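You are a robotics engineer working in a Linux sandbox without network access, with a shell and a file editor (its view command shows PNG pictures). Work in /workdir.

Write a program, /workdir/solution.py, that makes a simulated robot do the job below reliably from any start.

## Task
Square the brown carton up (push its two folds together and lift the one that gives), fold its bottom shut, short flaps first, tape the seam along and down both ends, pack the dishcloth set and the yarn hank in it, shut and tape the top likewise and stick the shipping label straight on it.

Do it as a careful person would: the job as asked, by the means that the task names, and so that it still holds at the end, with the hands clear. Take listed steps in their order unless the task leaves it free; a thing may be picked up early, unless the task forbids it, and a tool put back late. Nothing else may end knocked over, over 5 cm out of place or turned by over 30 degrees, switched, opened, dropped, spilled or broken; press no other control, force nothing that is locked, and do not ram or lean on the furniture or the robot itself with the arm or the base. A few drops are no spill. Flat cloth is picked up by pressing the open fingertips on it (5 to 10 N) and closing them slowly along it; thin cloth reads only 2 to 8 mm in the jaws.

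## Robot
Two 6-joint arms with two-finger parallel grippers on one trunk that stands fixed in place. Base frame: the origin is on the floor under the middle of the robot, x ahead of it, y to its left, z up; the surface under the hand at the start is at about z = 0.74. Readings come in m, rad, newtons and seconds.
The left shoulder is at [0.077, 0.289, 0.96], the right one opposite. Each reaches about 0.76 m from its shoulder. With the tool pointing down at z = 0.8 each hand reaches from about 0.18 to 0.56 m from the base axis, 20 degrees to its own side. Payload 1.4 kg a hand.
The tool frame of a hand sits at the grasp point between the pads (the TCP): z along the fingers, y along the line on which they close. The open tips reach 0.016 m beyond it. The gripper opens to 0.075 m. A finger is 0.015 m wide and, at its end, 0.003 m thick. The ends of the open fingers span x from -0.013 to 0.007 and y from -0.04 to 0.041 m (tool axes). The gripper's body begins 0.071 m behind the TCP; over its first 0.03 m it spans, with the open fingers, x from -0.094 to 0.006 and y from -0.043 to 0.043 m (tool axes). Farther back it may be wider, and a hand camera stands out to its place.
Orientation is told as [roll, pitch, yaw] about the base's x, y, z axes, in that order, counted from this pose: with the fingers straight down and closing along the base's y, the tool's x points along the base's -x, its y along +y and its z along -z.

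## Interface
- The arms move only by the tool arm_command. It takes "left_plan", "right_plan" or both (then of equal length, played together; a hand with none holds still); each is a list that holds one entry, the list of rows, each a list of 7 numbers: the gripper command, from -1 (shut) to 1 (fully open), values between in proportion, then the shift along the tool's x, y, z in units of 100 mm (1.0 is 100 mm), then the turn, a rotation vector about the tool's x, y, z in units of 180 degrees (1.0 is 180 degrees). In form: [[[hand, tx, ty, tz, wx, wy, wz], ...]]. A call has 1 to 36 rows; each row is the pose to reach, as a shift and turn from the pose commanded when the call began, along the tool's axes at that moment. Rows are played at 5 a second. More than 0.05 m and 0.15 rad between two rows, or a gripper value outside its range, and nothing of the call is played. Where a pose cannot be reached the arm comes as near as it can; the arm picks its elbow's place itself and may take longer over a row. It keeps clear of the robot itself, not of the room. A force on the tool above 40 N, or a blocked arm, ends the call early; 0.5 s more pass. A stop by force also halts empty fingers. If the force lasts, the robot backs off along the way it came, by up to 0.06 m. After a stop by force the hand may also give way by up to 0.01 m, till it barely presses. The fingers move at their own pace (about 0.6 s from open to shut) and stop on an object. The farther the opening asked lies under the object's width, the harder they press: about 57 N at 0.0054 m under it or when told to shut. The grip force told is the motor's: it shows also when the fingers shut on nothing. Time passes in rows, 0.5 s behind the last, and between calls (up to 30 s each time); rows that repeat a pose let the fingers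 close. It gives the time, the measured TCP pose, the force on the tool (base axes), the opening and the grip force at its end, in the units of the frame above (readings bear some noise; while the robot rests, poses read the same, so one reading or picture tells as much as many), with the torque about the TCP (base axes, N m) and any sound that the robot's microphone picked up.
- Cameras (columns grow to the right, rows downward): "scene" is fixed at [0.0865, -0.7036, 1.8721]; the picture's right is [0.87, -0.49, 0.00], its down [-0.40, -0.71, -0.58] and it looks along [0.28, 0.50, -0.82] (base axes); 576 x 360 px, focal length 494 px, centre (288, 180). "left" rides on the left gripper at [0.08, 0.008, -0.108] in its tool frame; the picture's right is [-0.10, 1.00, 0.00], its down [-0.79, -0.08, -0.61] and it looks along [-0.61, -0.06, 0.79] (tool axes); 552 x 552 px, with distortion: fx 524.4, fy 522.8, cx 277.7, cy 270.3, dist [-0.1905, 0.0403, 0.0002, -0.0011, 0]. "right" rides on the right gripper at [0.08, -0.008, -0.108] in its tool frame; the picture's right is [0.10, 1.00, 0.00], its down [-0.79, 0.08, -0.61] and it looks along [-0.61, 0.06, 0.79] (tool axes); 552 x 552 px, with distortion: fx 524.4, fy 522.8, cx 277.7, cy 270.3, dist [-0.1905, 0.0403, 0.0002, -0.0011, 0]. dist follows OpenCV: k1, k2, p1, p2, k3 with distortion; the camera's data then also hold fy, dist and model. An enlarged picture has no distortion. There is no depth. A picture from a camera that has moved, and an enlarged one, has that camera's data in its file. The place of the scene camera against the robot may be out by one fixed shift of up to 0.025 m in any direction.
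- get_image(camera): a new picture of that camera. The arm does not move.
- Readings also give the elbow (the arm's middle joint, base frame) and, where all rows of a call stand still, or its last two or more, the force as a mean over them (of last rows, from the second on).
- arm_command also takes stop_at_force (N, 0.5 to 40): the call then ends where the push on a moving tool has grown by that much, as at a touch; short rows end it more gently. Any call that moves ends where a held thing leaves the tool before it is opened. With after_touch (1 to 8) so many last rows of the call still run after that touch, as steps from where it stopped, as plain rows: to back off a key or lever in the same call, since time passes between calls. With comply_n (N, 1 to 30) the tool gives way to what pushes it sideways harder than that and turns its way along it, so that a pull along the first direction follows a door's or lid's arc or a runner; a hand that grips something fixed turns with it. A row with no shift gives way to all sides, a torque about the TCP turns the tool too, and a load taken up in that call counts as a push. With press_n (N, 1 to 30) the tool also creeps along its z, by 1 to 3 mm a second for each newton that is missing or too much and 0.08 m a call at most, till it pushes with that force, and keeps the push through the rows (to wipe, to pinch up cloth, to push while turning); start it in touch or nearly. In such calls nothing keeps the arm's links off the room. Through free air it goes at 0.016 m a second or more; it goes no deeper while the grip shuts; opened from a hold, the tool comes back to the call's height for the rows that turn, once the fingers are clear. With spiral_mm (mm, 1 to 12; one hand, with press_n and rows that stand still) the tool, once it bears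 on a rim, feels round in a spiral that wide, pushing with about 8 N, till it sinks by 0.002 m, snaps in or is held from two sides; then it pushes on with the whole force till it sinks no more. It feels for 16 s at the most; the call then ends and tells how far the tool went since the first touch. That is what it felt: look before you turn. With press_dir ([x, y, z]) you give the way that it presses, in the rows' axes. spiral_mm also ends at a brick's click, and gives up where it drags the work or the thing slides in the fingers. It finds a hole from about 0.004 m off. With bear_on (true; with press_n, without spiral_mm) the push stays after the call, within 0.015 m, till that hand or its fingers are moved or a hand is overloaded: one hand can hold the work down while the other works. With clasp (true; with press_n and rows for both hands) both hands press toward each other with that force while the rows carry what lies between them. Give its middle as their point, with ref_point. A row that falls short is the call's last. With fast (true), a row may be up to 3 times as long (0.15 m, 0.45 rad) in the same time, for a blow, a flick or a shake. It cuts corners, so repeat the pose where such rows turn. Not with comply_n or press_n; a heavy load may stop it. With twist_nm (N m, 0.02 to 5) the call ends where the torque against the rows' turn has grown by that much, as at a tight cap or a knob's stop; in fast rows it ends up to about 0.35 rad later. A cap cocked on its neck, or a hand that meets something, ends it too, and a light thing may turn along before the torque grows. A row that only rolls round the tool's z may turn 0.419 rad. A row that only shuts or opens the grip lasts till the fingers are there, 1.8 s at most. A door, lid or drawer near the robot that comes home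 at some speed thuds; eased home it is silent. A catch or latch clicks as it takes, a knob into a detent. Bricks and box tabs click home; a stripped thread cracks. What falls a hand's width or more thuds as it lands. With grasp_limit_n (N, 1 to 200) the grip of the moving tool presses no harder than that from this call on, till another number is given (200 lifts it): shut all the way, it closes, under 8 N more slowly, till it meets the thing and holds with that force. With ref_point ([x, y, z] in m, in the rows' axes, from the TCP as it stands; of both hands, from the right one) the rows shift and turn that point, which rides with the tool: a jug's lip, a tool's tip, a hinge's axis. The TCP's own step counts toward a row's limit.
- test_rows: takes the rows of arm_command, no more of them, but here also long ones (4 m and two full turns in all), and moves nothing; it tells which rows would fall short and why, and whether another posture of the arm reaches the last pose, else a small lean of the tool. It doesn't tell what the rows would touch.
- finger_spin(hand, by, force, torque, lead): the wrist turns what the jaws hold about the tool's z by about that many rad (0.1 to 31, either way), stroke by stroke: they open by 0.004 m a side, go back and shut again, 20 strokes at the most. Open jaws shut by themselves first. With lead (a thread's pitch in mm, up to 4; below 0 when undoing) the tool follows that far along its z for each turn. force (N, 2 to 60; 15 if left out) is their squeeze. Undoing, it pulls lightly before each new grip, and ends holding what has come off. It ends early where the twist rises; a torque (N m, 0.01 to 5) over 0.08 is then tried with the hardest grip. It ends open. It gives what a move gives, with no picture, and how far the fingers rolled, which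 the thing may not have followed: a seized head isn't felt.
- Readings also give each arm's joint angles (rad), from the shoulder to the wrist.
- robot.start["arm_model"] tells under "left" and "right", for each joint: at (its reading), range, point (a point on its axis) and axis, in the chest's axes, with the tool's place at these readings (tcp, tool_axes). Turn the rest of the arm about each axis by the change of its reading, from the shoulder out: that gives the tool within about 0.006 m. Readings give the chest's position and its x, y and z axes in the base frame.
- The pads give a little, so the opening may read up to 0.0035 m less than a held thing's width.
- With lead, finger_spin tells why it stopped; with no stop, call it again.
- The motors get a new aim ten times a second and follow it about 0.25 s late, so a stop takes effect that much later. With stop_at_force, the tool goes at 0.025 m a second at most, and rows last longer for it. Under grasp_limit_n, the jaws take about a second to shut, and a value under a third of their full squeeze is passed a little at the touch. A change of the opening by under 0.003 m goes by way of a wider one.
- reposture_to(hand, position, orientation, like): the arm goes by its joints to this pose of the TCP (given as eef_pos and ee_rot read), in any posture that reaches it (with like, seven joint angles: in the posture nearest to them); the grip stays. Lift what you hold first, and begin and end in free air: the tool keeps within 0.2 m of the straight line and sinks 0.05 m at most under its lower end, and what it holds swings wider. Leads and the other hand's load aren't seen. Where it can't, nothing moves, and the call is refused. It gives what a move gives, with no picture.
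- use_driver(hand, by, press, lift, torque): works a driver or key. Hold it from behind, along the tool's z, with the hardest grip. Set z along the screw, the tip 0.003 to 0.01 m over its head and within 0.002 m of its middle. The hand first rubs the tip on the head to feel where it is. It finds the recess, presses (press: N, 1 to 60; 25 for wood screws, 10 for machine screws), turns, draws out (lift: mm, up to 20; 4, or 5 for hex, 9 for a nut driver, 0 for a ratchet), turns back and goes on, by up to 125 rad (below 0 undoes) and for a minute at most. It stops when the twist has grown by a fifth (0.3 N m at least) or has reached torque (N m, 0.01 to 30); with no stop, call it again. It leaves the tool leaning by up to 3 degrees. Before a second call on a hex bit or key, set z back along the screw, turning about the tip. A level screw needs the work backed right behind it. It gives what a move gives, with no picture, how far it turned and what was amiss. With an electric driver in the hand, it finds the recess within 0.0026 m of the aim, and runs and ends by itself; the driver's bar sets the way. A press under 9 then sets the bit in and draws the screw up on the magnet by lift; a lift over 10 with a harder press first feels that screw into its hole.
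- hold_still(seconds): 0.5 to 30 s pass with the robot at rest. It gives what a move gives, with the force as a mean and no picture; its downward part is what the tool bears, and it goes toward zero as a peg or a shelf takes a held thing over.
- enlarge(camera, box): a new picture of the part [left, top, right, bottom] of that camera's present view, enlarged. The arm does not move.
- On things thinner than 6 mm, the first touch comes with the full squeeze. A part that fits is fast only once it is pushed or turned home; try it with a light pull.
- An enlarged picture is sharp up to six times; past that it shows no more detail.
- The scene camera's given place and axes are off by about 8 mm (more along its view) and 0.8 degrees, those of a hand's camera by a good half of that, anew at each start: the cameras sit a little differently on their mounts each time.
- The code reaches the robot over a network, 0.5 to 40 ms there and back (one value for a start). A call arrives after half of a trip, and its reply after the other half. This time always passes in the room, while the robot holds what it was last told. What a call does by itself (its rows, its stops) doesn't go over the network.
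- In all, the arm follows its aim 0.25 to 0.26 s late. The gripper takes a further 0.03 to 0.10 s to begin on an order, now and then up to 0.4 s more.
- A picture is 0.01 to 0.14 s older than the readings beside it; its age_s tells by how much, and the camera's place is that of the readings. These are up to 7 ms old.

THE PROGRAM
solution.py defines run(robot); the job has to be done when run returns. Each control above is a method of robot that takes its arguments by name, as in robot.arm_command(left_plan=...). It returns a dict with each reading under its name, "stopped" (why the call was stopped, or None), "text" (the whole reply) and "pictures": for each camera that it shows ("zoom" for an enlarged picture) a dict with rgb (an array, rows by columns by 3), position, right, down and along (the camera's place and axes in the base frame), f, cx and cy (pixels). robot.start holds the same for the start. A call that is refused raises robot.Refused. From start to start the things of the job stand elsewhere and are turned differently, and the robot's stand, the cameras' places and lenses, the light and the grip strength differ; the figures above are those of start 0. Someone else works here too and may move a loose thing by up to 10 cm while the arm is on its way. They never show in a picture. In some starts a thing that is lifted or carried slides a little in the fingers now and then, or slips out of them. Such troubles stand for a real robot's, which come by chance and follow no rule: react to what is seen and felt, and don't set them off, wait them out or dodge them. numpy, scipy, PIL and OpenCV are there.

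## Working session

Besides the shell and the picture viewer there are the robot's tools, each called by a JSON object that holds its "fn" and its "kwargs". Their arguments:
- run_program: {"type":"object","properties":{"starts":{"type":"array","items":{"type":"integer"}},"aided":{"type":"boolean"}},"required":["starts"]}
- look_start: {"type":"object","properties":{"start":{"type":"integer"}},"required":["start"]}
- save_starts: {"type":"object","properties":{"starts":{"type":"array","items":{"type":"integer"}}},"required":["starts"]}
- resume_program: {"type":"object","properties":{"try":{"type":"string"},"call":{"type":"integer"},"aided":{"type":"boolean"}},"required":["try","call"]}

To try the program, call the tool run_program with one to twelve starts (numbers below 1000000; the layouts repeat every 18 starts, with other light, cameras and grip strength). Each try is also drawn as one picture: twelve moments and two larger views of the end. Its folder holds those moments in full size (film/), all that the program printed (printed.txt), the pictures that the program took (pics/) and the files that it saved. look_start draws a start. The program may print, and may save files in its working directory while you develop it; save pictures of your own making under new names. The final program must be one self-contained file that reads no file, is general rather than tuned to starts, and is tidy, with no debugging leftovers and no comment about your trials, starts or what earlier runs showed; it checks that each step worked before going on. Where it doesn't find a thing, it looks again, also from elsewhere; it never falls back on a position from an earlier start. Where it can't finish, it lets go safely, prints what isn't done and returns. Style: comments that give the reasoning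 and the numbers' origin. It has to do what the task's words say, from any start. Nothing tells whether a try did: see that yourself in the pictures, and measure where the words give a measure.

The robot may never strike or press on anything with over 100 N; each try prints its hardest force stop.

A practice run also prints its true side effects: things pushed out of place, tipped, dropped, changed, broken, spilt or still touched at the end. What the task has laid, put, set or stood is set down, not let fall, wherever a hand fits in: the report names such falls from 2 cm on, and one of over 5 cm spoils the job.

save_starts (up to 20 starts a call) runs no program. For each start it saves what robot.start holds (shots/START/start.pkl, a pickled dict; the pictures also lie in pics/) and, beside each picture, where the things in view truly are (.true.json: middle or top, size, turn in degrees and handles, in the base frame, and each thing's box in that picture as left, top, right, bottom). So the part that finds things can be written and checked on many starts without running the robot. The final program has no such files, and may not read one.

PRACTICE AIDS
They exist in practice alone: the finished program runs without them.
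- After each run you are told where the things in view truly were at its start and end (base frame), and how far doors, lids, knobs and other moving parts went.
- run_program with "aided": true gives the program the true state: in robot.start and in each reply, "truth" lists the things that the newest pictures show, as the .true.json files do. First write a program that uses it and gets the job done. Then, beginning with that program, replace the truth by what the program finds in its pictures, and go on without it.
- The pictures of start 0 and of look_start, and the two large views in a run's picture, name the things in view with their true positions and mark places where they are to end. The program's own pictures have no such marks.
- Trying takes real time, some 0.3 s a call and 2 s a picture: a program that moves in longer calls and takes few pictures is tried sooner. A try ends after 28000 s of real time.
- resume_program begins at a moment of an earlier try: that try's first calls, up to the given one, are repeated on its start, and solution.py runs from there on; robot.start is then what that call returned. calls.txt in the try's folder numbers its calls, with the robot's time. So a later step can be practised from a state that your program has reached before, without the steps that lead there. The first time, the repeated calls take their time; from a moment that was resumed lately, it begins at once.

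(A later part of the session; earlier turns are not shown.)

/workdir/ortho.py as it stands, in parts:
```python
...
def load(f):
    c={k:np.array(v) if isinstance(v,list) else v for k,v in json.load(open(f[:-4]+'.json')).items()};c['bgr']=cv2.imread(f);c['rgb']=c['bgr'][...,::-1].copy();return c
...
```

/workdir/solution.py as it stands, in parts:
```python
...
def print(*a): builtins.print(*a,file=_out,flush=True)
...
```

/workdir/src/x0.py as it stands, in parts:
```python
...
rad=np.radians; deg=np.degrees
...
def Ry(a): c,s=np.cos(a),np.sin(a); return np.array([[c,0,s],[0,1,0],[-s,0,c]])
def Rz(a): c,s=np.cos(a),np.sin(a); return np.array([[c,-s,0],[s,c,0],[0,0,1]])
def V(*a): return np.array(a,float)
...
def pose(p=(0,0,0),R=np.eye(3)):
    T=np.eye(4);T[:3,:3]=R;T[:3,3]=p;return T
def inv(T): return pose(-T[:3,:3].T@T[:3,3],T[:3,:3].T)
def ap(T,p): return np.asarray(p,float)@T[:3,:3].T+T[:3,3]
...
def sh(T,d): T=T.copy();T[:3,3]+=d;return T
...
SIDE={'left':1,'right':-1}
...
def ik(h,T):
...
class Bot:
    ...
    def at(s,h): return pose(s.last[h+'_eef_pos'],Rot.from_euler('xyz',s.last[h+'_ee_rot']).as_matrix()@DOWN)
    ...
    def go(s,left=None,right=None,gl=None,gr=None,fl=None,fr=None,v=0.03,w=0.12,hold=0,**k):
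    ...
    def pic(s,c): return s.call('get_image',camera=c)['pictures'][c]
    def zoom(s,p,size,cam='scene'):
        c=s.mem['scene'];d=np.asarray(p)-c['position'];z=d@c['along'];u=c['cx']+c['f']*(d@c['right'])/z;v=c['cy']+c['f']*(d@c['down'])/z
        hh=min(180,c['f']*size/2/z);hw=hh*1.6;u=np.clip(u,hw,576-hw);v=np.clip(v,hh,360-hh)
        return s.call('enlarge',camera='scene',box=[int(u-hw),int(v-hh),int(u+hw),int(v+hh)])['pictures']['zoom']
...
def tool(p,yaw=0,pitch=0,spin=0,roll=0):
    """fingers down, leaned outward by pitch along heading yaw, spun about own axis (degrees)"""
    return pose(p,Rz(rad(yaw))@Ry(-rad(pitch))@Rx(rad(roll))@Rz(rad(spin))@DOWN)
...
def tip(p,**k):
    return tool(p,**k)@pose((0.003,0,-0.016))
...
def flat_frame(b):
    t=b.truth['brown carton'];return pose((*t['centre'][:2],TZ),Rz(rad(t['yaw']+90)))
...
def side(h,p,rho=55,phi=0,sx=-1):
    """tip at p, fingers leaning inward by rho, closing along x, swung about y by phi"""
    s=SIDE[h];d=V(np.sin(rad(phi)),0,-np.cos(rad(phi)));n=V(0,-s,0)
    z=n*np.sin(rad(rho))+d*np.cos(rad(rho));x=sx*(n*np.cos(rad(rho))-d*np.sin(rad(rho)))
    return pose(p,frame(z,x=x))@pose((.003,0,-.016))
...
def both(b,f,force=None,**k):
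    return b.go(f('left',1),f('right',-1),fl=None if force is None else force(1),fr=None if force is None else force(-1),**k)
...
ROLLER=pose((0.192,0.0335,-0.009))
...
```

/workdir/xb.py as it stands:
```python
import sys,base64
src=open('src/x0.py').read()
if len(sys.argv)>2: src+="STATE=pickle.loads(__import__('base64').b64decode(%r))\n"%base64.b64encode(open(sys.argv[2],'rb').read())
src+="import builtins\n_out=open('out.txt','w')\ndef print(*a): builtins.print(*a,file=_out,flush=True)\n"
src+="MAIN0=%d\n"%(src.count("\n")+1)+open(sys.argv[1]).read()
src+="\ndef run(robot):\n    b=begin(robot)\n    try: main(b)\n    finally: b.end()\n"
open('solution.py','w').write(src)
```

View /workdir/v/a.png

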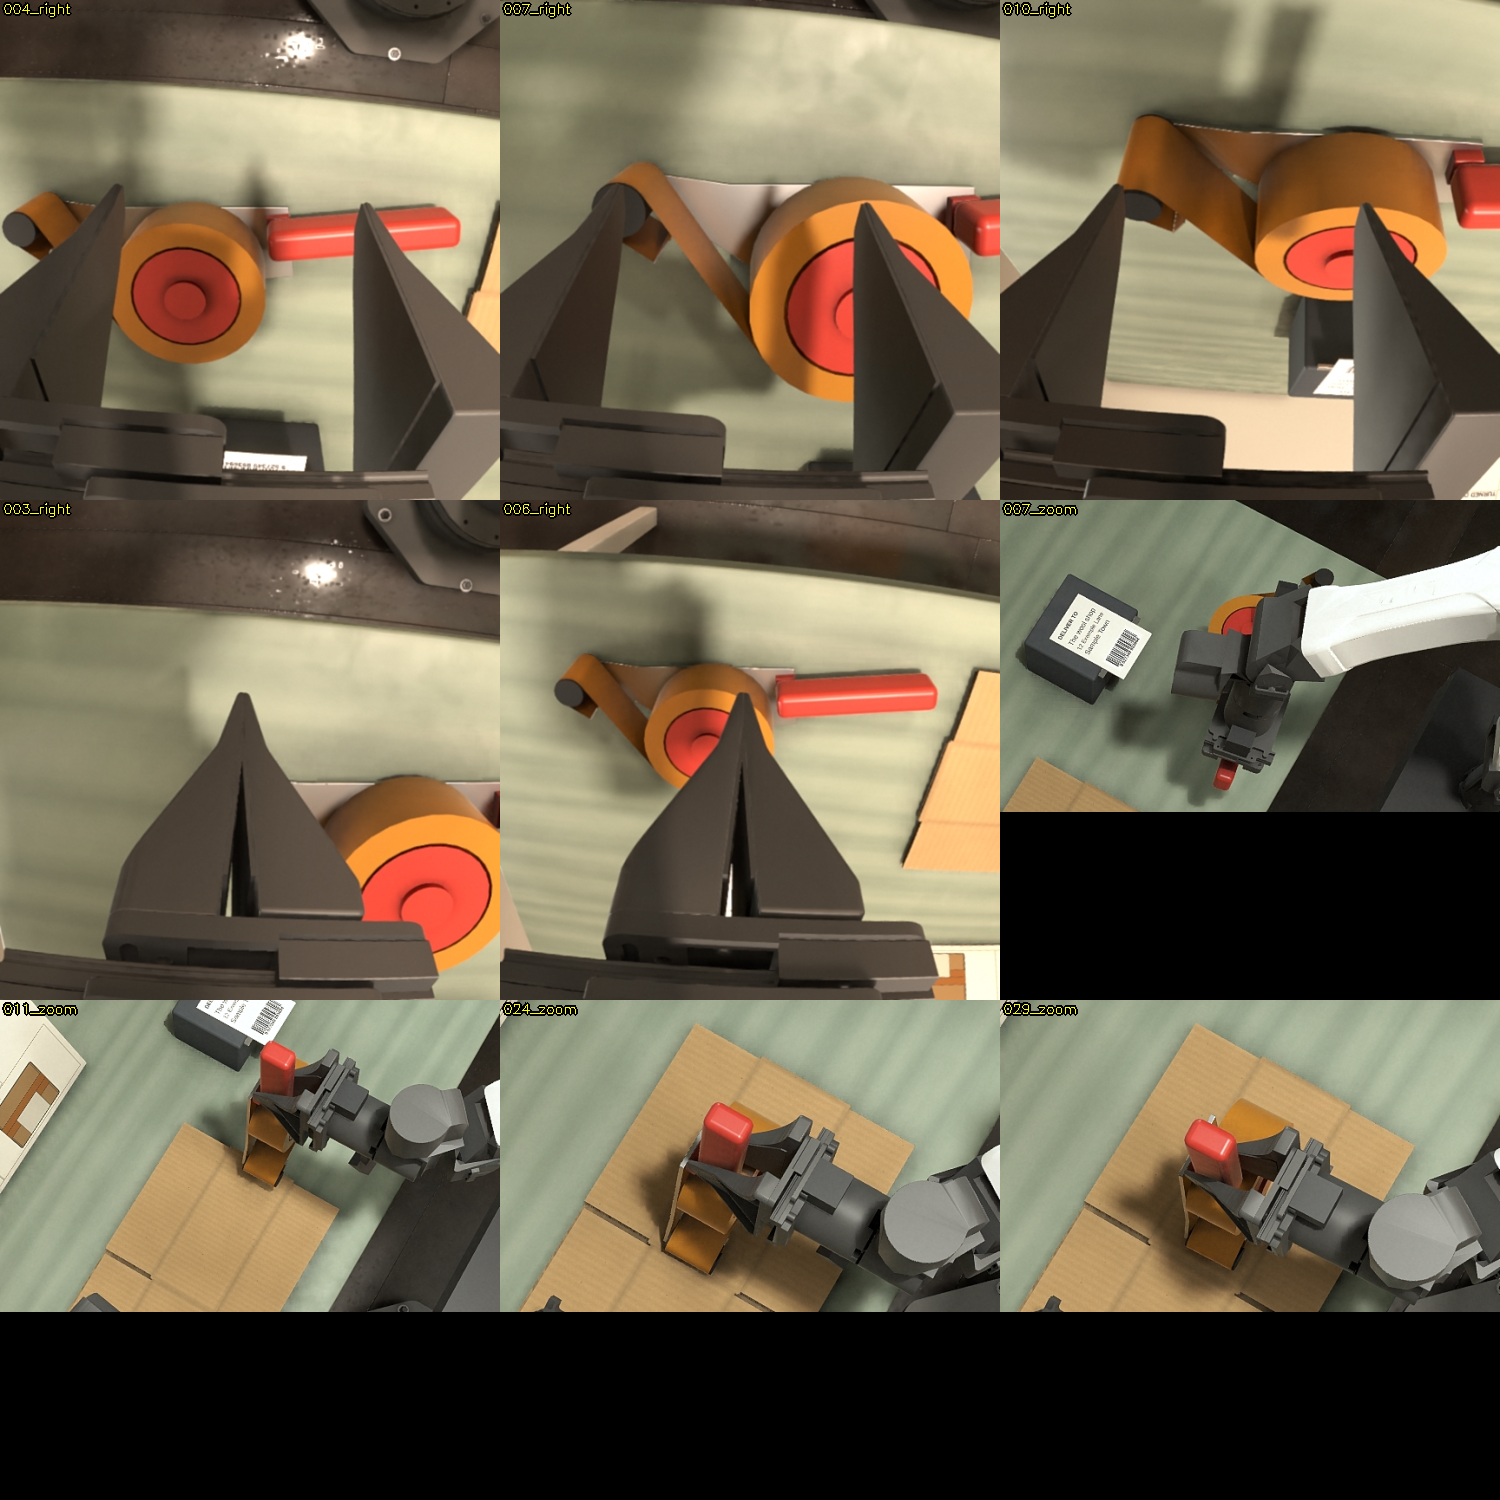

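```bash
cd /workdir && mkdir -p scan && cat > scan/s1.py <<'EOF'
exec(open('/workdir/src/x0.py').read())
def pinch(H,a,out=0,rho=57): return pose((.0755,0,H),Ry(-rad(a)))@side('left',(0.001,.08+out,.048),rho,0,1)
G=lambda H,y,z,a:tool((0,y,H+z),pitch=90,spin=a)@inv(ROLLER)
def N(H,a,rho,phi=15,up=0): return side('right',(-.0785+.056*np.sin(rad(a))+.027,-.01,H+.056*np.cos(rad(a))+up),rho,phi,1)
S={'shortL':lambda H:[('left',side('left',(0,y,H+z),48,5,1)) for y,z in((.14,.06),(.06,.01))],
'shortR':lambda H:[('right',side('right',(0,y,H+z),43,5,1)) for y,z in((-.14,.06),(-.06,.01),(.055,0),(.055,.09))],
'pinch0':lambda H:[('left',pinch(H,4,.05)),('left',pinch(H,4)),('left',pinch(H,50))],
'pinch1':lambda H:[('left',pinch(H,50)),('left',pinch(H,68)),('left',pinch(H,68,.05))],
'push':lambda H:[('right',N(H,-12,0,15,.03)),('right',N(H,90,0,0))],
'hold':lambda H:[('left',side('left',(0,.07,H+z),38,0,-1)) for z in(0,.04)],
'tape':lambda H:[('right',G(H,*a)) for a in((-.15,-.055,0),(-.125,.03,0),(0,.013,20),(.13,.015,45),(.13,-.055,52),(.2,-.03,45))],
'hold2':lambda H:[('left',side('left',(.055,0,H+z),20,-25,-1)) for z in(0,.04)],
}
import sys
for k in S:
    print(k)
    for psi in ((-15,0,15,30) if k in('shortL','shortR','pinch0') else (30,45,60,75)):
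        print('%4d'%psi,' | '.join(' '.join('%3d'%(100*min(ik(h,pose((x,y,TZ),Rz(rad(psi)))@T)[1] for h,T in S[k](H))) for y in(-.09,-.03,.03)) for H in(.178,.103) for x in(.39,.43,.47)))
EOF
python3 scan/s1.py
```

```text
shortL
 -15  24  25   8 |  29  13  -3 |   7  -7 -29 |  24  44  33 |  30  39  22 |  34  22   5
   0 -14   4  27 |  -9   8  29 |  -4  11  31 | -14   4  27 |  -9   8  29 |  -4  11  31
  15 -50 -34 -13 | -44 -30 -10 | -40 -26  -8 | -50 -34 -13 | -44 -30 -10 | -40 -26  -8
  30 -82 -70 -53 | -76 -64 -48 | -71 -60 -45 | -82 -70 -53 | -76 -64 -48 | -71 -60 -45
shortR
 -15 -27 -42 -54 | -23 -37 -49 | -19 -33 -44 | -27 -42 -54 | -23 -37 -49 | -19 -33 -44
   0   5 -11 -25 |  10  -6 -20 |  13  -2 -15 |   5 -11 -25 |  10  -6 -20 |  13  -2 -15
  15  -3  12   6 | -15   0  12 | -46 -22  -5 |  22  22   6 |  11  27  12 |  -6  11  17
  30 -61 -41 -30 | -58 -51 -42 | -77 -71 -70 | -19  -6   4 | -45 -37 -28 | -58 -51 -50
pinch0
 -15  26   6 -16 | -11 -24 -39 | -50 -53 -60 |  35  31   9 |   3  -4 -25 | -36 -39 -47
   0  -5  16  42 |  -1  19  35 |   2  21  21 |  -5  16  42 |  -1  19  42 |   2  21  43
  15 -39 -22   1 | -36 -19   1 | -33 -17   2 | -39 -22   1 | -36 -19   1 | -33 -17   2
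  30 -69 -55 -35 | -65 -52 -34 | -62 -50 -34 | -69 -55 -35 | -65 -52 -34 | -62 -50 -34
pinch1
  30 -17 -10  -8 | -14  -7   0 | -11  -5   1 | -37 -62 -78 | -21 -37 -44 | -11 -17 -21
  45 -39 -31 -22 | -33 -26 -18 | -29 -22 -15 | -39 -59 -123 | -33 -44 -80 | -29 -28 -49
  60 -78 -67 -54 | -64 -54 -43 | -55 -46 -37 | -78 -67 -54 | -64 -54 -43 | -55 -46 -37
  75 -57 -71 -93 | -94 -102 -94 | -106 -99 -75 | -57 -71 -93 | -94 -102 -94 | -106 -99 -75
push
  30  27  20   8 |  18   8 -22 |   2 -21 -32 |  54  43  29 |  45  37  22 |  33  21  -8
  45  24  16   0 |  14   1 -21 |  -7 -20 -44 |  52  44  32 |  42  32  10 |  28   8 -20
  60  22  12 -11 |   9  -9 -26 | -21 -27 -56 |  49  40  26 |  38  27  -6 |  22  -6 -32
  75  16   7 -21 |   5 -21 -36 | -21 -36 -65 |  46  36  18 |  35  21 -11 |  14 -11 -42
hold
  30  98  97  89 |  94  94  91 |  88  90  87 | 100  83  71 | 114  98  86 | 116 114 103
  45 100  96  82 |  98 101  95 |  94  98  99 |  99  79  63 | 111  91  77 | 122 106  92
  60  92  97  83 |  92  98  94 |  90  97 101 | 106  83  64 | 116  94  76 | 118 107  89
  75  75  84  90 |  76  87  93 |  71  87  95 | 103  96  74 | 104 105  84 | 103 115  96
tape
  30  54  53  46 |  58  61  43 |  60  69  37 |  30  39  40 |  31  43  45 |  34  49  50
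  45  46  53  64 |  47  54  64 |  47  55  66 |   9  24  39 |  10  25  40 |  13  27  42
  60  25  45  50 |  26  45  50 |  29  45  51 | -11   3  18 | -11   4  18 |  -8   6  20
  75   0  16  37 |   1  17  38 |   5  21  17 | -50 -19  -3 | -44 -18  -2 | -33 -14   0
hold2
  30 -34 -16  -6 | -66 -43 -25 | -99 -77 -60 |  -6  19  29 | -40 -15   0 | -74 -51 -33
  45   6  28  28 | -25  -4  10 | -57 -36 -21 |  36  59  57 |   3  26  43 | -31  -8   7
  60  45  55  53 |  14  37  43 | -16   4  18 |  77  83  81 |  45  69  71 |  11  34  49
  75  72  74  71 |  50  66  65 |  20  42  56 | 100 102 100 |  82  94  93 |  50  74  84
```

```bash
cd /workdir && python3 - <<'EOF'
import pickle,numpy as np
np.set_printoptions(precision=2,suppress=True)
for n in range(18):
    s=pickle.load(open(f'shots/{n}/start.pkl','rb'));c=s['pictures']['scene']
    p=np.array(c['position']);a=np.array(c['along']);print(n,p,'aim',(p+a*(0.74-p[2])/a[2])[:2],round(c['f']),np.array(s['left_eef_pos']),np.array(s['right_eef_pos']),np.array(s['left_ee_rot']),np.array(s['right_ee_rot']))
print(list(s.keys()))
EOF
cat > scan/s2.py <<'EOF'
exec(open('/workdir/src/x0.py').read())
def G(H,y,z,a,g): return tool((0,y,H+z),pitch=90,spin=a)@inv(ROLLER)@pose((0,0,0),Ry(rad(g)))
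for g in (0,15,30):
  for x,y in((.40,-.09),(.46,-.09),(.40,.03),(.46,.03)):
    psi=deg(np.arctan2(.3-y,.06-x))-80
    print(g,x,y,round(psi),' | '.join(' '.join('%3d'%(100*ik('right',pose((x,y,TZ),Rz(rad(psi)))@G(H,*a,g))[1]) for a in((-.15,-.055,0),(-.125,.04,0),(0,.013,20),(.13,.015,45),(.13,-.055,52),(.14,.06,30))) for H in(.178,.103)))
for c,yaw in(((.419,-.508),-74),((.39,-.5),-82),((.28,-.45),-79),((.29,-.41),-79),((.35,-.48),-80),((.4,-.38),-101),((.397,-.284),-80),((.55,-.3),-90)):
    u=V(np.cos(rad(yaw)),np.sin(rad(yaw)),0);w=V(-u[1],u[0],0);p=V(*c,TZ+.02)-.0534*u-.017*w
    print(c,[ [round(ik('right',sh(tool(p,spin=yaw+180)@pose((0,0,0),Ry(rad(g))),V(0,0,z)))[1],2) for z in(0,.15)] for g in(0,15,30)])
EOF
python3 scan/s2.py | sed 's/np.float64//g'
```

```text
0 [ 0.09 -0.7   1.87] aim [ 0.48 -0.01] 494 [0.31 0.11 0.99] [ 0.35 -0.18  0.96] [-0.01 -0.   -0.01] [ 0.01 -0.    0.  ]
1 [0.14 0.45 1.66] aim [ 0.56 -0.21] 400 [0.28 0.44 1.01] [ 0.34 -0.19  0.96] [0.01 0.   0.  ] [ 0.01 -0.    0.  ]
2 [ 0.17 -0.71  1.46] aim [0.34 0.04] 488 [0.31 0.25 0.96] [ 0.27 -0.04  0.96] [ 0.   -0.02  0.  ] [-0.   -0.01  0.01]
3 [0.07 0.16 1.76] aim [ 0.25 -0.04] 326 [0.32 0.11 0.96] [ 0.4  -0.3   0.95] [-0.01  0.   -0.01] [-0.   -0.01  0.  ]
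4 [0.32 0.27 1.8 ] aim [0.41 0.11] 258 [0.34 0.32 0.96] [ 0.27 -0.01  0.96] [ 0.01 -0.01 -0.01] [0.01 0.   0.01]
5 [ 0.12 -0.59  1.39] aim [0.6  0.15] 494 [0.34 0.31 0.96] [ 0.27 -0.02  0.95] [ 0.01 -0.01 -0.01] [-0.02  0.    0.01]
6 [ 0.19 -0.57  1.55] aim [0.5  0.03] 410 [0.36 0.17 0.96] [ 0.27 -0.06  0.96] [ 0. -0.  0.] [-0.01 -0.01  0.01]
7 [ 0.1  -0.69  1.37] aim [0.6  0.11] 494 [0.3  0.16 0.99] [ 0.27 -0.05  0.96] [ 0.01 -0.   -0.  ] [-0.   -0.01  0.  ]
8 [ 0.16 -0.73  1.47] aim [ 0.53 -0.05] 494 [0.29 0.16 0.99] [ 0.32 -0.11  0.96] [ 0.   -0.01 -0.01] [ 0.01 -0.    0.01]
9 [ 0.09 -0.57  1.46] aim [0.65 0.11] 494 [0.31 0.25 0.96] [ 0.27 -0.05  0.96] [-0. -0. -0.] [ 0.   -0.01  0.01]
10 [0.24 0.27 1.77] aim [ 0.46 -0.13] 316 [0.36 0.17 0.96] [ 0.3  -0.14  0.98] [-0.01  0.01 -0.01] [ 0.01  0.   -0.  ]
11 [-0.27 -0.7   2.18] aim [0.54 0.12] 494 [0.32 0.24 0.98] [ 0.32 -0.09  0.96] [ 0.01 -0.01  0.  ] [ 0.   -0.01  0.  ]
12 [ 0.12 -0.44  1.6 ] aim [0.52 0.06] 494 [0.29 0.17 1.03] [ 0.27 -0.05  0.96] [ 0.   -0.01 -0.01] [-0.01 -0.    0.01]
13 [ 0.17 -0.61  1.91] aim [0.59 0.2 ] 494 [0.32 0.22 0.96] [ 0.27 -0.04  0.96] [-0.01  0.02 -0.  ] [ 0.   -0.01  0.01]
14 [ 0.06 -0.64  1.43] aim [0.37 0.13] 494 [0.34 0.19 0.96] [ 0.32 -0.1   0.96] [-0.01 -0.01 -0.  ] [ 0.01 -0.    0.  ]
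15 [ 0.32 -0.46  1.66] aim [0.57 0.21] 444 [0.31 0.25 1.03] [ 0.27 -0.03  0.96] [-0.01  0.    0.  ] [-0.02  0.    0.01]
16 [ 0.21 -0.64  1.47] aim [0.49 0.07] 494 [0.34 0.25 1.02] [ 0.27 -0.06  1.01] [ 0.   -0.02 -0.  ] [ 0.   -0.01  0.01]
17 [ 0.3  -0.38  1.61] aim [0.48 0.09] 494 [0.31 0.24 1.02] [ 0.27 -0.01  0.96] [-0.01 -0.   -0.  ] [0.01 0.01 0.01]
['stopped', 'text', 't', 'left_eef_pos', 'left_ee_rot', 'left_force', 'left_moment', 'left_gripper_width', 'left_grip_force', 'left_joint angles', 'left_elbow', 'right_eef_pos', 'right_ee_rot', 'right_force', 'right_moment', 'right_gripper_width', 'right_grip_force', 'right_joint angles', 'right_elbow', 'chest position', 'chest axes', 'pictures', 'arm_model']
0 0.4 -0.09 51  57  61  67  61  44  81 |  52  61  42  41   1  54
0 0.46 -0.09 56  51  54  83  57  37  82 |  51  54  62  37  -2  55
0 0.4 0.03 62  70  74  89  82  49 101 |  63  74  68  54  15  76
0 0.46 0.03 66  60  51 100  77  47 100 |  60  63  75  53  11  76
15 0.4 -0.09 51  65  68  93  74  65  96 |  65  68  64  64  55  81
15 0.46 -0.09 56  59  39 108  80  56 109 |  59  62  81  57  44  79
15 0.4 0.03 62  76  59 115  88  80 108 |  76  80  89  87  61 102
15 0.46 0.03 66  30  -1 116  99  77 128 |  57  39 106  78  52  99
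30 0.4 -0.09 51  80  37 106  61  50  85 |  80  83  91  61  50  87
30 0.46 -0.09 56  21 -19 107  82  70  96 |  58  28 106  82  67 109
30 0.4 0.03 62  44   0 109  72  61  73 |  81  47 117  72  61  97
30 0.46 0.03 66 -21 -58  83  92  81  83 |  10 -14 133  92  81 119
(0.419, -0.508) [[(-0.15), (-0.15)], [(-0.06), (-0.06)], [(0.0), (0.0)]]
(0.39, -0.5) [[(0.01), (0.01)], [(0.12), (0.12)], [(0.21), (0.21)]]
(0.28, -0.45) [[(-0.01), (-0.01)], [(0.19), (0.19)], [(0.25), (0.39)]]
(0.29, -0.41) [[(0.21), (0.21)], [(0.34), (0.42)], [(0.36), (0.58)]]
(0.35, -0.48) [[(-0.01), (-0.01)], [(0.12), (0.12)], [(0.24), (0.24)]]
(0.4, -0.38) [[(0.74), (0.45)], [(0.86), (0.4)], [(0.78), (0.31)]]
(0.397, -0.284) [[(0.66), (0.47)], [(0.79), (0.45)], [(0.88), (0.38)]]
(0.55, -0.3) [[(0.52), (0.07)], [(0.37), (-0.04)], [(0.17), (-0.27)]]
```

```bash
cd /workdir && cat > exp/e14.py <<'EOF'
def main(b):
    D=[]
    def polar(h,az,r,z,pitch=0,spin=0): s=SIDE[h];return tool((.06+r*np.cos(rad(az)),.3*s+r*np.sin(rad(az)),z),yaw=az,pitch=pitch,spin=spin)
    both(b,lambda h,s:[polar(h,a*s,.22,1.0,5) for a in(0,30,60,90)],gl=-1,gr=-1,v=.045,w=.14)
    b.pic('scene');c=b.truth['brown carton'];p=ap(flat_frame(b),(0,-.075,0));b.zoom(p,.42)
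    for k in ('dishcloth set','yarn hank','shipping label'):
        if k in b.truth: b.zoom(b.truth[k]['centre'],.25)
    for a in (45,15,-15):
        both(b,lambda h,s:polar(h,a*s,.22,1.03,0),v=.045,w=.14);b.pic('right');b.pic('left')
    for x,y,z in ((.45,.1,.85),(.36,.07,.97),(.5,.12,.95)):
        both(b,lambda h,s:tip((x,y*s-.03,z),yaw=-45*s,pitch=45),v=.04)
        b.zoom((x,-.03,z),.25);D.append(('tips',b.n,b.at('left'),b.at('right')))
    t=b.truth['red tape gun'];yaw=t['yaw'];u=V(np.cos(rad(yaw)),np.sin(rad(yaw)),0)
    p=V(*t['handles'][0])+u*0.036;Y=pose((0,0,0),Ry(rad(13)))
    for dy in range(0,20,2):
        P=lambda z:tool((p[0],p[1],TZ+z),spin=yaw+180-dy)@Y
        if ik('right',P(.02))[1]>.03: break
    b.go(polar('left',20,.25,1.0),P(.16),gr=0.8,v=.04);b.pic('right')
    b.go(right=P(0.021),v=.015,hold=1)
    def rec(tag):
        b.pic('right');t=b.truth['red tape gun'];T=b.at('right');c=ap(inv(T@inv(Y)),t['centre']);h=ap(inv(T@inv(Y)),t['handles'][0]);d=c-h
        print(tag,'grip mm',((c*.385+h*.615)*1e3).round(1),'ang',deg(np.arctan2(d[1],d[0])).round(1),deg(np.arctan2(d[2],d[0])).round(1),'roller z',round(1e3*(c[2]+d[2]*1.5),1),'tilt',t['tilt'],b.last['right_gripper_width'])
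    rec('open');b.go(gr=-1,hold=4);rec('shut')
    b.mem['toolright']=(ROLLER[:3,3],4.5,V(.06,-.015,.005))
    b.go(right=P(.22),v=.02);rec('lift')
    C=pose((.42,-.03,TZ),Rz(rad(58)))
    G=lambda y,z,a:C@tool((0,y,z),pitch=90,spin=a)@inv(ROLLER)@Y
    b.go(right=tool((.4,-.2,1.08),yaw=20,pitch=45,spin=60));rec('mid')
    for a in((-.12,.2,0),(0,.19,25),(.12,.13,50),(-.1,.12,0)):
        b.go(right=G(*a));rec(a)
    b.go(right=[tool((.4,-.2,1.08),yaw=20,pitch=45,spin=60),P(.22)]);rec('back')
    pickle.dump(D,open('tips.pkl','wb'))
EOF
python3 xb.py exp/e14.py && python3 dry.py 0;python3 dry.py 4
```

```text
WARN unreachable call 10 line [9] left [-0.52 -0.04  1.67  1.52  1.57  0.  ] 0.02
WARN unreachable call 10 line [9] right [-0.52 -0.04  1.67  1.52  1.57  0.  ] 0.02
WARN unreachable call 13 line [9] left [-0.   -0.04  1.67  1.52  1.57 -0.  ] 0.02
WARN unreachable call 13 line [9] right [ 0.   -0.04  1.67  1.52  1.57 -0.  ] 0.02
WARN unreachable call 10 line [9] left [-0.52 -0.04  1.67  1.52  1.57  0.  ] 0.02
WARN unreachable call 10 line [9] right [-0.52 -0.04  1.67  1.52  1.57  0.  ] 0.02
WARN unreachable call 13 line [9] left [-0.   -0.04  1.67  1.52  1.57 -0.  ] 0.02
WARN unreachable call 13 line [9] right [ 0.   -0.04  1.67  1.52  1.57 -0.  ] 0.02
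```

{"fn": "run_program", "kwargs": {"starts": [0,2,10,13,14], "aided": true}}

```text
start 0: the program ran to its end; ended at 40 s after 41 calls; force stops 0; side effects: tape gun is still touched; picture: runs/037_start0/film.png
truly, at the start (base frame, m): brown carton middle [0.488, -0.075, 0.742], turned -70.0 degrees; dishcloth set middle [0.402, 0.171, 0.765], turned -100.0 degrees; brown carton inside top [0.446, -0.09, 0.818], turned -70.0 degrees; yarn hank middle [0.6, 0.201, 0.766], turned -78.0 degrees; shipping label middle [0.603, -0.386, 0.815], turned -78.0 degrees; brown carton front bottom flap middle [0.404, -0.104, 0.742], turned to 0.0 degrees (shut 90.0, open 0.0); brown carton back bottom flap middle [0.454, -0.246, 0.751], turned to 0.0 degrees (shut 90.0, open 0.0); brown carton left bottom flap middle [0.396, -0.07, 0.748], turned to 0.0 degrees (shut 90.0, open 0.0); brown carton back wall middle [0.538, -0.216, 0.751], turned to 178.0 degrees (shut 90.0, open 0.0); brown carton left wall middle [0.476, -0.042, 0.748], turned to 2.0 degrees (shut 90.0, open 0.0); brown carton front top flap middle [0.571, -0.045, 0.742], turned to 0.0 degrees (shut 90.0, open 0.0); brown carton left top flap middle [0.556, -0.013, 0.748], turned to 0.0 degrees (shut 90.0, open 0.0); brown carton back top flap middle [0.622, -0.186, 0.751], turned to 0.0 degrees (shut 90.0, open 0.0); label feeder middle [0.629, -0.38, 0.777], turned -78.0 degrees; red tape gun middle [0.419, -0.508, 0.769], turned -74.0 degrees
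truly, at the end (base frame, m): brown carton middle [0.488, -0.075, 0.742], turned -70.0 degrees; dishcloth set middle [0.402, 0.171, 0.765], turned -100.0 degrees; brown carton inside top [0.446, -0.09, 0.818], turned -70.0 degrees; yarn hank middle [0.6, 0.201, 0.766], turned -78.0 degrees; shipping label middle [0.603, -0.386, 0.815], turned -78.0 degrees; red tape gun middle [0.416, -0.506, 0.965], turned -78.0 degrees; brown carton right bottom flap middle [0.47, -0.277, 0.744], turned to -0.0 degrees (shut 90.0, open 0.0); brown carton back bottom flap middle [0.454, -0.246, 0.751], turned to 0.0 degrees (shut 90.0, open 0.0); label feeder middle [0.629, -0.38, 0.777], turned -78.0 degrees; brown carton right wall middle [0.55, -0.249, 0.744], turned to 2.0 degrees (shut 90.0, open 0.0); brown carton back wall middle [0.538, -0.216, 0.751], turned to 178.0 degrees (shut 90.0, open 0.0); brown carton front bottom flap middle [0.404, -0.104, 0.742], turned to 0.0 degrees (shut 90.0, open 0.0); brown carton back top flap middle [0.622, -0.186, 0.751], turned to 0.0 degrees (shut 90.0, open 0.0); brown carton left bottom flap middle [0.396, -0.07, 0.748], turned to 0.0 degrees (shut 90.0, open 0.0)
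truly, parts that move: brown carton front bottom flap turns from 90 (shut) to 0 (open) degrees: 0 at the start, 0 to 0 on the way, 0 at the end; brown carton back bottom flap turns from 90 (shut) to 0 (open) degrees: 0 at the start, 0 to 0 on the way, 0 at the end; brown carton left bottom flap turns from 90 (shut) to 0 (open) degrees: 0 at the start, 0 to 0 on the way, 0 at the end; brown carton back wall turns from 90 (shut) to 0 (open) degrees: 178 at the start, 178 to 178 on the way, 178 at the end; brown carton left wall turns from 90 (shut) to 0 (open) degrees: 2 at the start, 2 to 2 on the way, 2 at the end; brown carton front top flap turns from 90 (shut) to 0 (open) degrees: 0 at the start, 0 to 0 on the way, 0 at the end; brown carton left top flap turns from 90 (shut) to 0 (open) degrees: 0 at the start, 0 to 0 on the way, 0 at the end; brown carton back top flap turns from 90 (shut) to 0 (open) degrees: 0 at the start, 0 to 0 on the way, 0 at the end

start 2: the program ran to its end; ended at 41 s after 41 calls; force stops 0; side effects: tape gun is still touched; picture: runs/037_start2/film.png
truly, at the start (base frame, m): brown carton middle [0.295, 0.138, 0.742], turned -72.0 degrees; dishcloth set middle [0.302, 0.361, 0.765], turned -144.0 degrees; brown carton inside top [0.253, 0.124, 0.818], turned -72.0 degrees; yarn hank middle [0.493, 0.282, 0.766], turned -100.0 degrees; shipping label middle [0.472, -0.368, 0.815], turned -78.0 degrees; brown carton back bottom flap middle [0.257, -0.032, 0.751], turned to 0.0 degrees (shut 90.0, open 0.0); brown carton right bottom flap middle [0.271, -0.064, 0.744], turned to -0.0 degrees (shut 90.0, open 0.0); brown carton back wall middle [0.341, -0.005, 0.751], turned to 178.0 degrees (shut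 90.0, open 0.0); brown carton left top flap middle [0.365, 0.197, 0.748], turned to 0.0 degrees (shut 90.0, open 0.0); brown carton left wall middle [0.284, 0.171, 0.748], turned to 2.0 degrees (shut 90.0, open 0.0); brown carton right wall middle [0.352, -0.039, 0.744], turned to 2.0 degrees (shut 90.0, open 0.0); brown carton front top flap middle [0.38, 0.165, 0.742], turned to 0.0 degrees (shut 90.0, open 0.0); brown carton left bottom flap middle [0.204, 0.145, 0.748], turned to 0.0 degrees (shut 90.0, open 0.0); brown carton back top flap middle [0.426, 0.022, 0.751], turned to 0.0 degrees (shut 90.0, open 0.0); brown carton front bottom flap middle [0.211, 0.11, 0.742], turned to 0.0 degrees (shut 90.0, open 0.0); brown carton right top flap middle [0.433, -0.012, 0.744], turned to -0.0 degrees (shut 90.0, open 0.0)
truly, at the end (base frame, m): brown carton middle [0.295, 0.138, 0.742], turned -72.0 degrees; dishcloth set middle [0.302, 0.361, 0.765], turned -144.0 degrees; brown carton inside top [0.253, 0.124, 0.818], turned -72.0 degrees; yarn hank middle [0.493, 0.282, 0.766], turned -100.0 degrees; shipping label middle [0.472, -0.368, 0.815], turned -78.0 degrees; red tape gun middle [0.255, -0.425, 0.962], turned -86.0 degrees; brown carton left top flap middle [0.365, 0.197, 0.748], turned to 0.0 degrees (shut 90.0, open 0.0); label feeder middle [0.498, -0.362, 0.777], turned -78.0 degrees; brown carton left wall middle [0.284, 0.171, 0.748], turned to 2.0 degrees (shut 90.0, open 0.0); brown carton front top flap middle [0.38, 0.165, 0.742], turned to 0.0 degrees (shut 90.0, open 0.0); brown carton left bottom flap middle [0.204, 0.145, 0.748], turned to 0.0 degrees (shut 90.0, open 0.0); brown carton front bottom flap middle [0.211, 0.11, 0.742],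 turned to 0.0 degrees (shut 90.0, open 0.0); brown carton back bottom flap middle [0.257, -0.032, 0.751], turned to 0.0 degrees (shut 90.0, open 0.0); brown carton right wall middle [0.352, -0.039, 0.744], turned to 2.0 degrees (shut 90.0, open 0.0); brown carton back wall middle [0.341, -0.005, 0.751], turned to 178.0 degrees (shut 90.0, open 0.0); pattern card middle [0.688, 0.41, 0.88], turned -90.0 degrees
truly, parts that move: brown carton back bottom flap turns from 90 (shut) to 0 (open) degrees: 0 at the start, 0 to 0 on the way, 0 at the end; brown carton right bottom flap turns from 90 (shut) to 0 (open) degrees: -0 at the start, -0 to -0 on the way, -0 at the end; brown carton back wall turns from 90 (shut) to 0 (open) degrees: 178 at the start, 178 to 178 on the way, 178 at the end; brown carton left top flap turns from 90 (shut) to 0 (open) degrees: 0 at the start, 0 to 0 on the way, 0 at the end; brown carton left wall turns from 90 (shut) to 0 (open) degrees: 2 at the start, 2 to 2 on the way, 2 at the end; brown carton right wall turns from 90 (shut) to 0 (open) degrees: 2 at the start, 2 to 2 on the way, 2 at the end; brown carton front top flap turns from 90 (shut) to 0 (open) degrees: 0 at the start, 0 to 0 on the way, 0 at the end; brown carton left bottom flap turns from 90 (shut) to 0 (open) degrees: 0 at the start, 0 to 0 on the way, 0 at the end

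start 10: the program ran to its end; ended at 40 s after 41 calls; force stops 0; side effects: tape gun is still touched; picture: runs/037_start10/film.png
truly, at the start (base frame, m): brown carton middle [0.413, -0.035, 0.742], turned -90.0 degrees; dishcloth set middle [0.346, 0.227, 0.765], turned -68.0 degrees; brown carton inside top [0.368, -0.035, 0.818], turned -90.0 degrees; yarn hank middle [0.506, 0.326, 0.766], turned -78.0 degrees; shipping label middle [0.538, -0.46, 0.815], turned -90.0 degrees; brown carton back bottom flap middle [0.324, -0.185, 0.751], turned to 0.0 degrees (shut 90.0, open 0.0); brown carton back wall middle [0.413, -0.185, 0.751], turned to 178.0 degrees (shut 90.0, open 0.0); brown carton front bottom flap middle [0.324, -0.035, 0.742], turned to 0.0 degrees (shut 90.0, open 0.0); brown carton left bottom flap middle [0.328, 0.0, 0.748], turned to 0.0 degrees (shut 90.0, open 0.0); brown carton left wall middle [0.413, 0.0, 0.748], turned to 2.0 degrees (shut 90.0, open 0.0); brown carton left top flap middle [0.498, 0.0, 0.748], turned to 0.0 degrees (shut 90.0, open 0.0); brown carton back top flap middle [0.502, -0.185, 0.751], turned to 0.0 degrees (shut 90.0, open 0.0); brown carton front top flap middle [0.502, -0.035, 0.742], turned to 0.0 degrees (shut 90.0, open 0.0); red tape gun middle [0.347, -0.484, 0.769], turned -80.0 degrees
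truly, at the end (base frame, m): brown carton middle [0.413, -0.035, 0.742], turned -90.0 degrees; dishcloth set middle [0.346, 0.227, 0.765], turned -68.0 degrees; brown carton inside top [0.368, -0.035, 0.818], turned -90.0 degrees; yarn hank middle [0.506, 0.326, 0.766], turned -78.0 degrees; shipping label middle [0.538, -0.46, 0.815], turned -90.0 degrees; red tape gun middle [0.344, -0.484, 0.96], turned -80.0 degrees; brown carton right bottom flap middle [0.328, -0.22, 0.744], turned to -0.0 degrees (shut 90.0, open 0.0); label feeder middle [0.564, -0.46, 0.777], turned -90.0 degrees; brown carton right wall middle [0.413, -0.22, 0.744], turned to 2.0 degrees (shut 90.0, open 0.0); brown carton back bottom flap middle [0.324, -0.185, 0.751], turned to 0.0 degrees (shut 90.0, open 0.0); brown carton back wall middle [0.413, -0.185, 0.751], turned to 178.0 degrees (shut 90.0, open 0.0); brown carton right top flap middle [0.498, -0.22, 0.744], turned to -0.0 degrees (shut 90.0, open 0.0); brown carton back top flap middle [0.502, -0.185, 0.751], turned to 0.0 degrees (shut 90.0, open 0.0); brown carton front bottom flap middle [0.324, -0.035, 0.742], turned to 0.0 degrees (shut 90.0, open 0.0)
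truly, parts that move: brown carton back bottom flap turns from 90 (shut) to 0 (open) degrees: 0 at the start, 0 to 0 on the way, 0 at the end; brown carton back wall turns from 90 (shut) to 0 (open) degrees: 178 at the start, 178 to 178 on the way, 178 at the end; brown carton front bottom flap turns from 90 (shut) to 0 (open) degrees: 0 at the start, 0 to 0 on the way, 0 at the end; brown carton left bottom flap turns from 90 (shut) to 0 (open) degrees: 0 at the start, 0 to 0 on the way, 0 at the end; brown carton left wall turns from 90 (shut) to 0 (open) degrees: 2 at the start, 2 to 2 on the way, 2 at the end; brown carton left top flap turns from 90 (shut) to 0 (open) degrees: 0 at the start, 0 to 0 on the way, 0 at the end; brown carton back top flap turns from 90 (shut) to 0 (open) degrees: 0 at the start, 0 to 0 on the way, 0 at the end; brown carton front top flap turns from 90 (shut) to 0 (open) degrees: 0 at the start, 0 to 0 on the way, 0 at the end

start 13: the program ran to its end; ended at 42 s after 41 calls; force stops 0; side effects: tape gun is still touched; picture: runs/037_start13/film.png
truly, at the start (base frame, m): brown carton middle [0.51, 0.138, 0.742], turned -80.0 degrees; dishcloth set middle [0.47, 0.448, 0.765], turned -109.0 degrees; brown carton inside top [0.466, 0.13, 0.818], turned -80.0 degrees; yarn hank middle [0.689, 0.369, 0.766], turned -112.0 degrees; shipping label middle [0.699, -0.285, 0.815], turned -94.0 degrees; brown carton left bottom flap middle [0.42, 0.158, 0.748], turned to 0.0 degrees (shut 90.0, open 0.0); brown carton front bottom flap middle [0.423, 0.123, 0.742], turned to 0.0 degrees (shut 90.0, open 0.0); brown carton back bottom flap middle [0.449, -0.025, 0.751], turned to 0.0 degrees (shut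 90.0, open 0.0); brown carton right bottom flap middle [0.458, -0.059, 0.744], turned to -0.0 degrees (shut 90.0, open 0.0); brown carton left wall middle [0.504, 0.173, 0.748], turned to 2.0 degrees (shut 90.0, open 0.0); brown carton back wall middle [0.536, -0.009, 0.751], turned to 178.0 degrees (shut 90.0, open 0.0); brown carton left top flap middle [0.588, 0.187, 0.748], turned to 0.0 degrees (shut 90.0, open 0.0); brown carton front top flap middle [0.598, 0.154, 0.742], turned to 0.0 degrees (shut 90.0, open 0.0); brown carton back top flap middle [0.624, 0.006, 0.751], turned to 0.0 degrees (shut 90.0, open 0.0)
truly, at the end (base frame, m): brown carton middle [0.51, 0.138, 0.742], turned -80.0 degrees; dishcloth set middle [0.47, 0.448, 0.765], turned -109.0 degrees; brown carton inside top [0.466, 0.13, 0.818], turned -80.0 degrees; yarn hank middle [0.689, 0.369, 0.766], turned -112.0 degrees; shipping label middle [0.699, -0.285, 0.815], turned -94.0 degrees; red tape gun middle [0.595, -0.317, 0.949], turned -95.0 degrees; label feeder middle [0.725, -0.287, 0.777], turned -94.0 degrees; brown carton right wall middle [0.542, -0.044, 0.744], turned to 2.0 degrees (shut 90.0, open 0.0); brown carton right top flap middle [0.626, -0.029, 0.744], turned to -0.0 degrees (shut 90.0, open 0.0); brown carton right bottom flap middle [0.458, -0.059, 0.744], turned to -0.0 degrees (shut 90.0, open 0.0); brown carton back wall middle [0.536, -0.009, 0.751], turned to 178.0 degrees (shut 90.0, open 0.0); brown carton back top flap middle [0.624, 0.006, 0.751], turned to 0.0 degrees (shut 90.0, open 0.0); brown carton back bottom flap middle [0.449, -0.025, 0.751], turned to 0.0 degrees (shut 90.0, open 0.0); brown carton left bottom flap middle [0.42, 0.158, 0.748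], turned to 0.0 degrees (shut 90.0, open 0.0); brown carton left wall middle [0.504, 0.173, 0.748], turned to 2.0 degrees (shut 90.0, open 0.0); brown carton front bottom flap middle [0.423, 0.123, 0.742], turned to 0.0 degrees (shut 90.0, open 0.0)
truly, parts that move: brown carton left bottom flap turns from 90 (shut) to 0 (open) degrees: 0 at the start, 0 to 0 on the way, 0 at the end; brown carton front bottom flap turns from 90 (shut) to 0 (open) degrees: 0 at the start, 0 to 0 on the way, 0 at the end; brown carton back bottom flap turns from 90 (shut) to 0 (open) degrees: 0 at the start, 0 to 0 on the way, 0 at the end; brown carton right bottom flap turns from 90 (shut) to 0 (open) degrees: -0 at the start, -0 to -0 on the way, -0 at the end; brown carton left wall turns from 90 (shut) to 0 (open) degrees: 2 at the start, 2 to 2 on the way, 2 at the end; brown carton back wall turns from 90 (shut) to 0 (open) degrees: 178 at the start, 178 to 178 on the way, 178 at the end; brown carton left top flap turns from 90 (shut) to 0 (open) degrees: 0 at the start, 0 to 0 on the way, 0 at the end; brown carton front top flap turns from 90 (shut) to 0 (open) degrees: 0 at the start, 0 to 0 on the way, 0 at the end

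start 14: the program ran to its end; ended at 39 s after 41 calls; force stops 0; side effects: none; picture: runs/037_start14/film.png
truly, at the start (base frame, m): brown carton middle [0.31, 0.038, 0.742], turned -66.0 degrees; dishcloth set middle [0.256, 0.36, 0.765], turned -56.0 degrees; brown carton inside top [0.269, 0.02, 0.818], turned -66.0 degrees; yarn hank middle [0.504, 0.258, 0.766], turned 77.0 degrees; shipping label middle [0.448, -0.315, 0.815], turned -110.0 degrees; brown carton back bottom flap middle [0.29, -0.135, 0.751], turned to 0.0 degrees (shut 90.0, open 0.0); brown carton back wall middle [0.371, -0.099, 0.751], turned to 178.0 degrees (shut 90.0, open 0.0); brown carton right bottom flap middle [0.307, -0.166, 0.744], turned to -0.0 degrees (shut 90.0, open 0.0); brown carton right wall middle [0.385, -0.132, 0.744], turned to 2.0 degrees (shut 90.0, open 0.0); brown carton left top flap middle [0.373, 0.104, 0.748], turned to 0.0 degrees (shut 90.0, open 0.0); brown carton back top flap middle [0.452, -0.063, 0.751], turned to 0.0 degrees (shut 90.0, open 0.0); brown carton left wall middle [0.296, 0.07, 0.748], turned to 2.0 degrees (shut 90.0, open 0.0); brown carton front top flap middle [0.391, 0.074, 0.742], turned to 0.0 degrees (shut 90.0, open 0.0); brown carton front bottom flap middle [0.229, 0.002, 0.742], turned to 0.0 degrees (shut 90.0, open 0.0); brown carton left bottom flap middle [0.218, 0.035, 0.748], turned to 0.0 degrees (shut 90.0, open 0.0); label feeder middle [0.473, -0.324, 0.777], turned -110.0 degrees
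truly, at the end (base frame, m): brown carton middle [0.31, 0.038, 0.742], turned -66.0 degrees; dishcloth set middle [0.256, 0.36, 0.765], turned -56.0 degrees; brown carton inside top [0.269, 0.02, 0.818], turned -66.0 degrees; yarn hank middle [0.504, 0.258, 0.766], turned 77.0 degrees; shipping label middle [0.448, -0.315, 0.815], turned -110.0 degrees; red tape gun middle [0.263, -0.358, 0.769], turned -76.0 degrees; brown carton right bottom flap middle [0.307, -0.166, 0.744], turned to -0.0 degrees (shut 90.0, open 0.0); brown carton back bottom flap middle [0.29, -0.135, 0.751], turned to 0.0 degrees (shut 90.0, open 0.0); label feeder middle [0.473, -0.324, 0.777], turned -110.0 degrees; brown carton right wall middle [0.385, -0.132, 0.744], turned to 2.0 degrees (shut 90.0, open 0.0); brown carton back wall middle [0.371, -0.099, 0.751], turned to 178.0 degrees (shut 90.0, open 0.0); brown carton left top flap middle [0.373, 0.104, 0.748], turned to 0.0 degrees (shut 90.0, open 0.0); brown carton left wall middle [0.296, 0.07, 0.748], turned to 2.0 degrees (shut 90.0, open 0.0); brown carton front top flap middle [0.391, 0.074, 0.742], turned to 0.0 degrees (shut 90.0, open 0.0); brown carton front bottom flap middle [0.229, 0.002, 0.742], turned to 0.0 degrees (shut 90.0, open 0.0); brown carton back top flap middle [0.452, -0.063, 0.751], turned to 0.0 degrees (shut 90.0, open 0.0)
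truly, parts that move: brown carton back bottom flap turns from 90 (shut) to 0 (open) degrees: 0 at the start, 0 to 0 on the way, 0 at the end; brown carton back wall turns from 90 (shut) to 0 (open) degrees: 178 at the start, 178 to 178 on the way, 178 at the end; brown carton right bottom flap turns from 90 (shut) to 0 (open) degrees: -0 at the start, -0 to -0 on the way, -0 at the end; brown carton right wall turns from 90 (shut) to 0 (open) degrees: 2 at the start, 2 to 2 on the way, 2 at the end; brown carton left top flap turns from 90 (shut) to 0 (open) degrees: 0 at the start, 0 to 0 on the way, 0 at the end; brown carton back top flap turns from 90 (shut) to 0 (open) degrees: 0 at the start, 0 to 0 on the way, 0 at the end; brown carton left wall turns from 90 (shut) to 0 (open) degrees: 2 at the start, 2 to 2 on the way, 2 at the end; brown carton front top flap turns from 90 (shut) to 0 (open) degrees: 0 at the start, 0 to 0 on the way, 0 at the end
```

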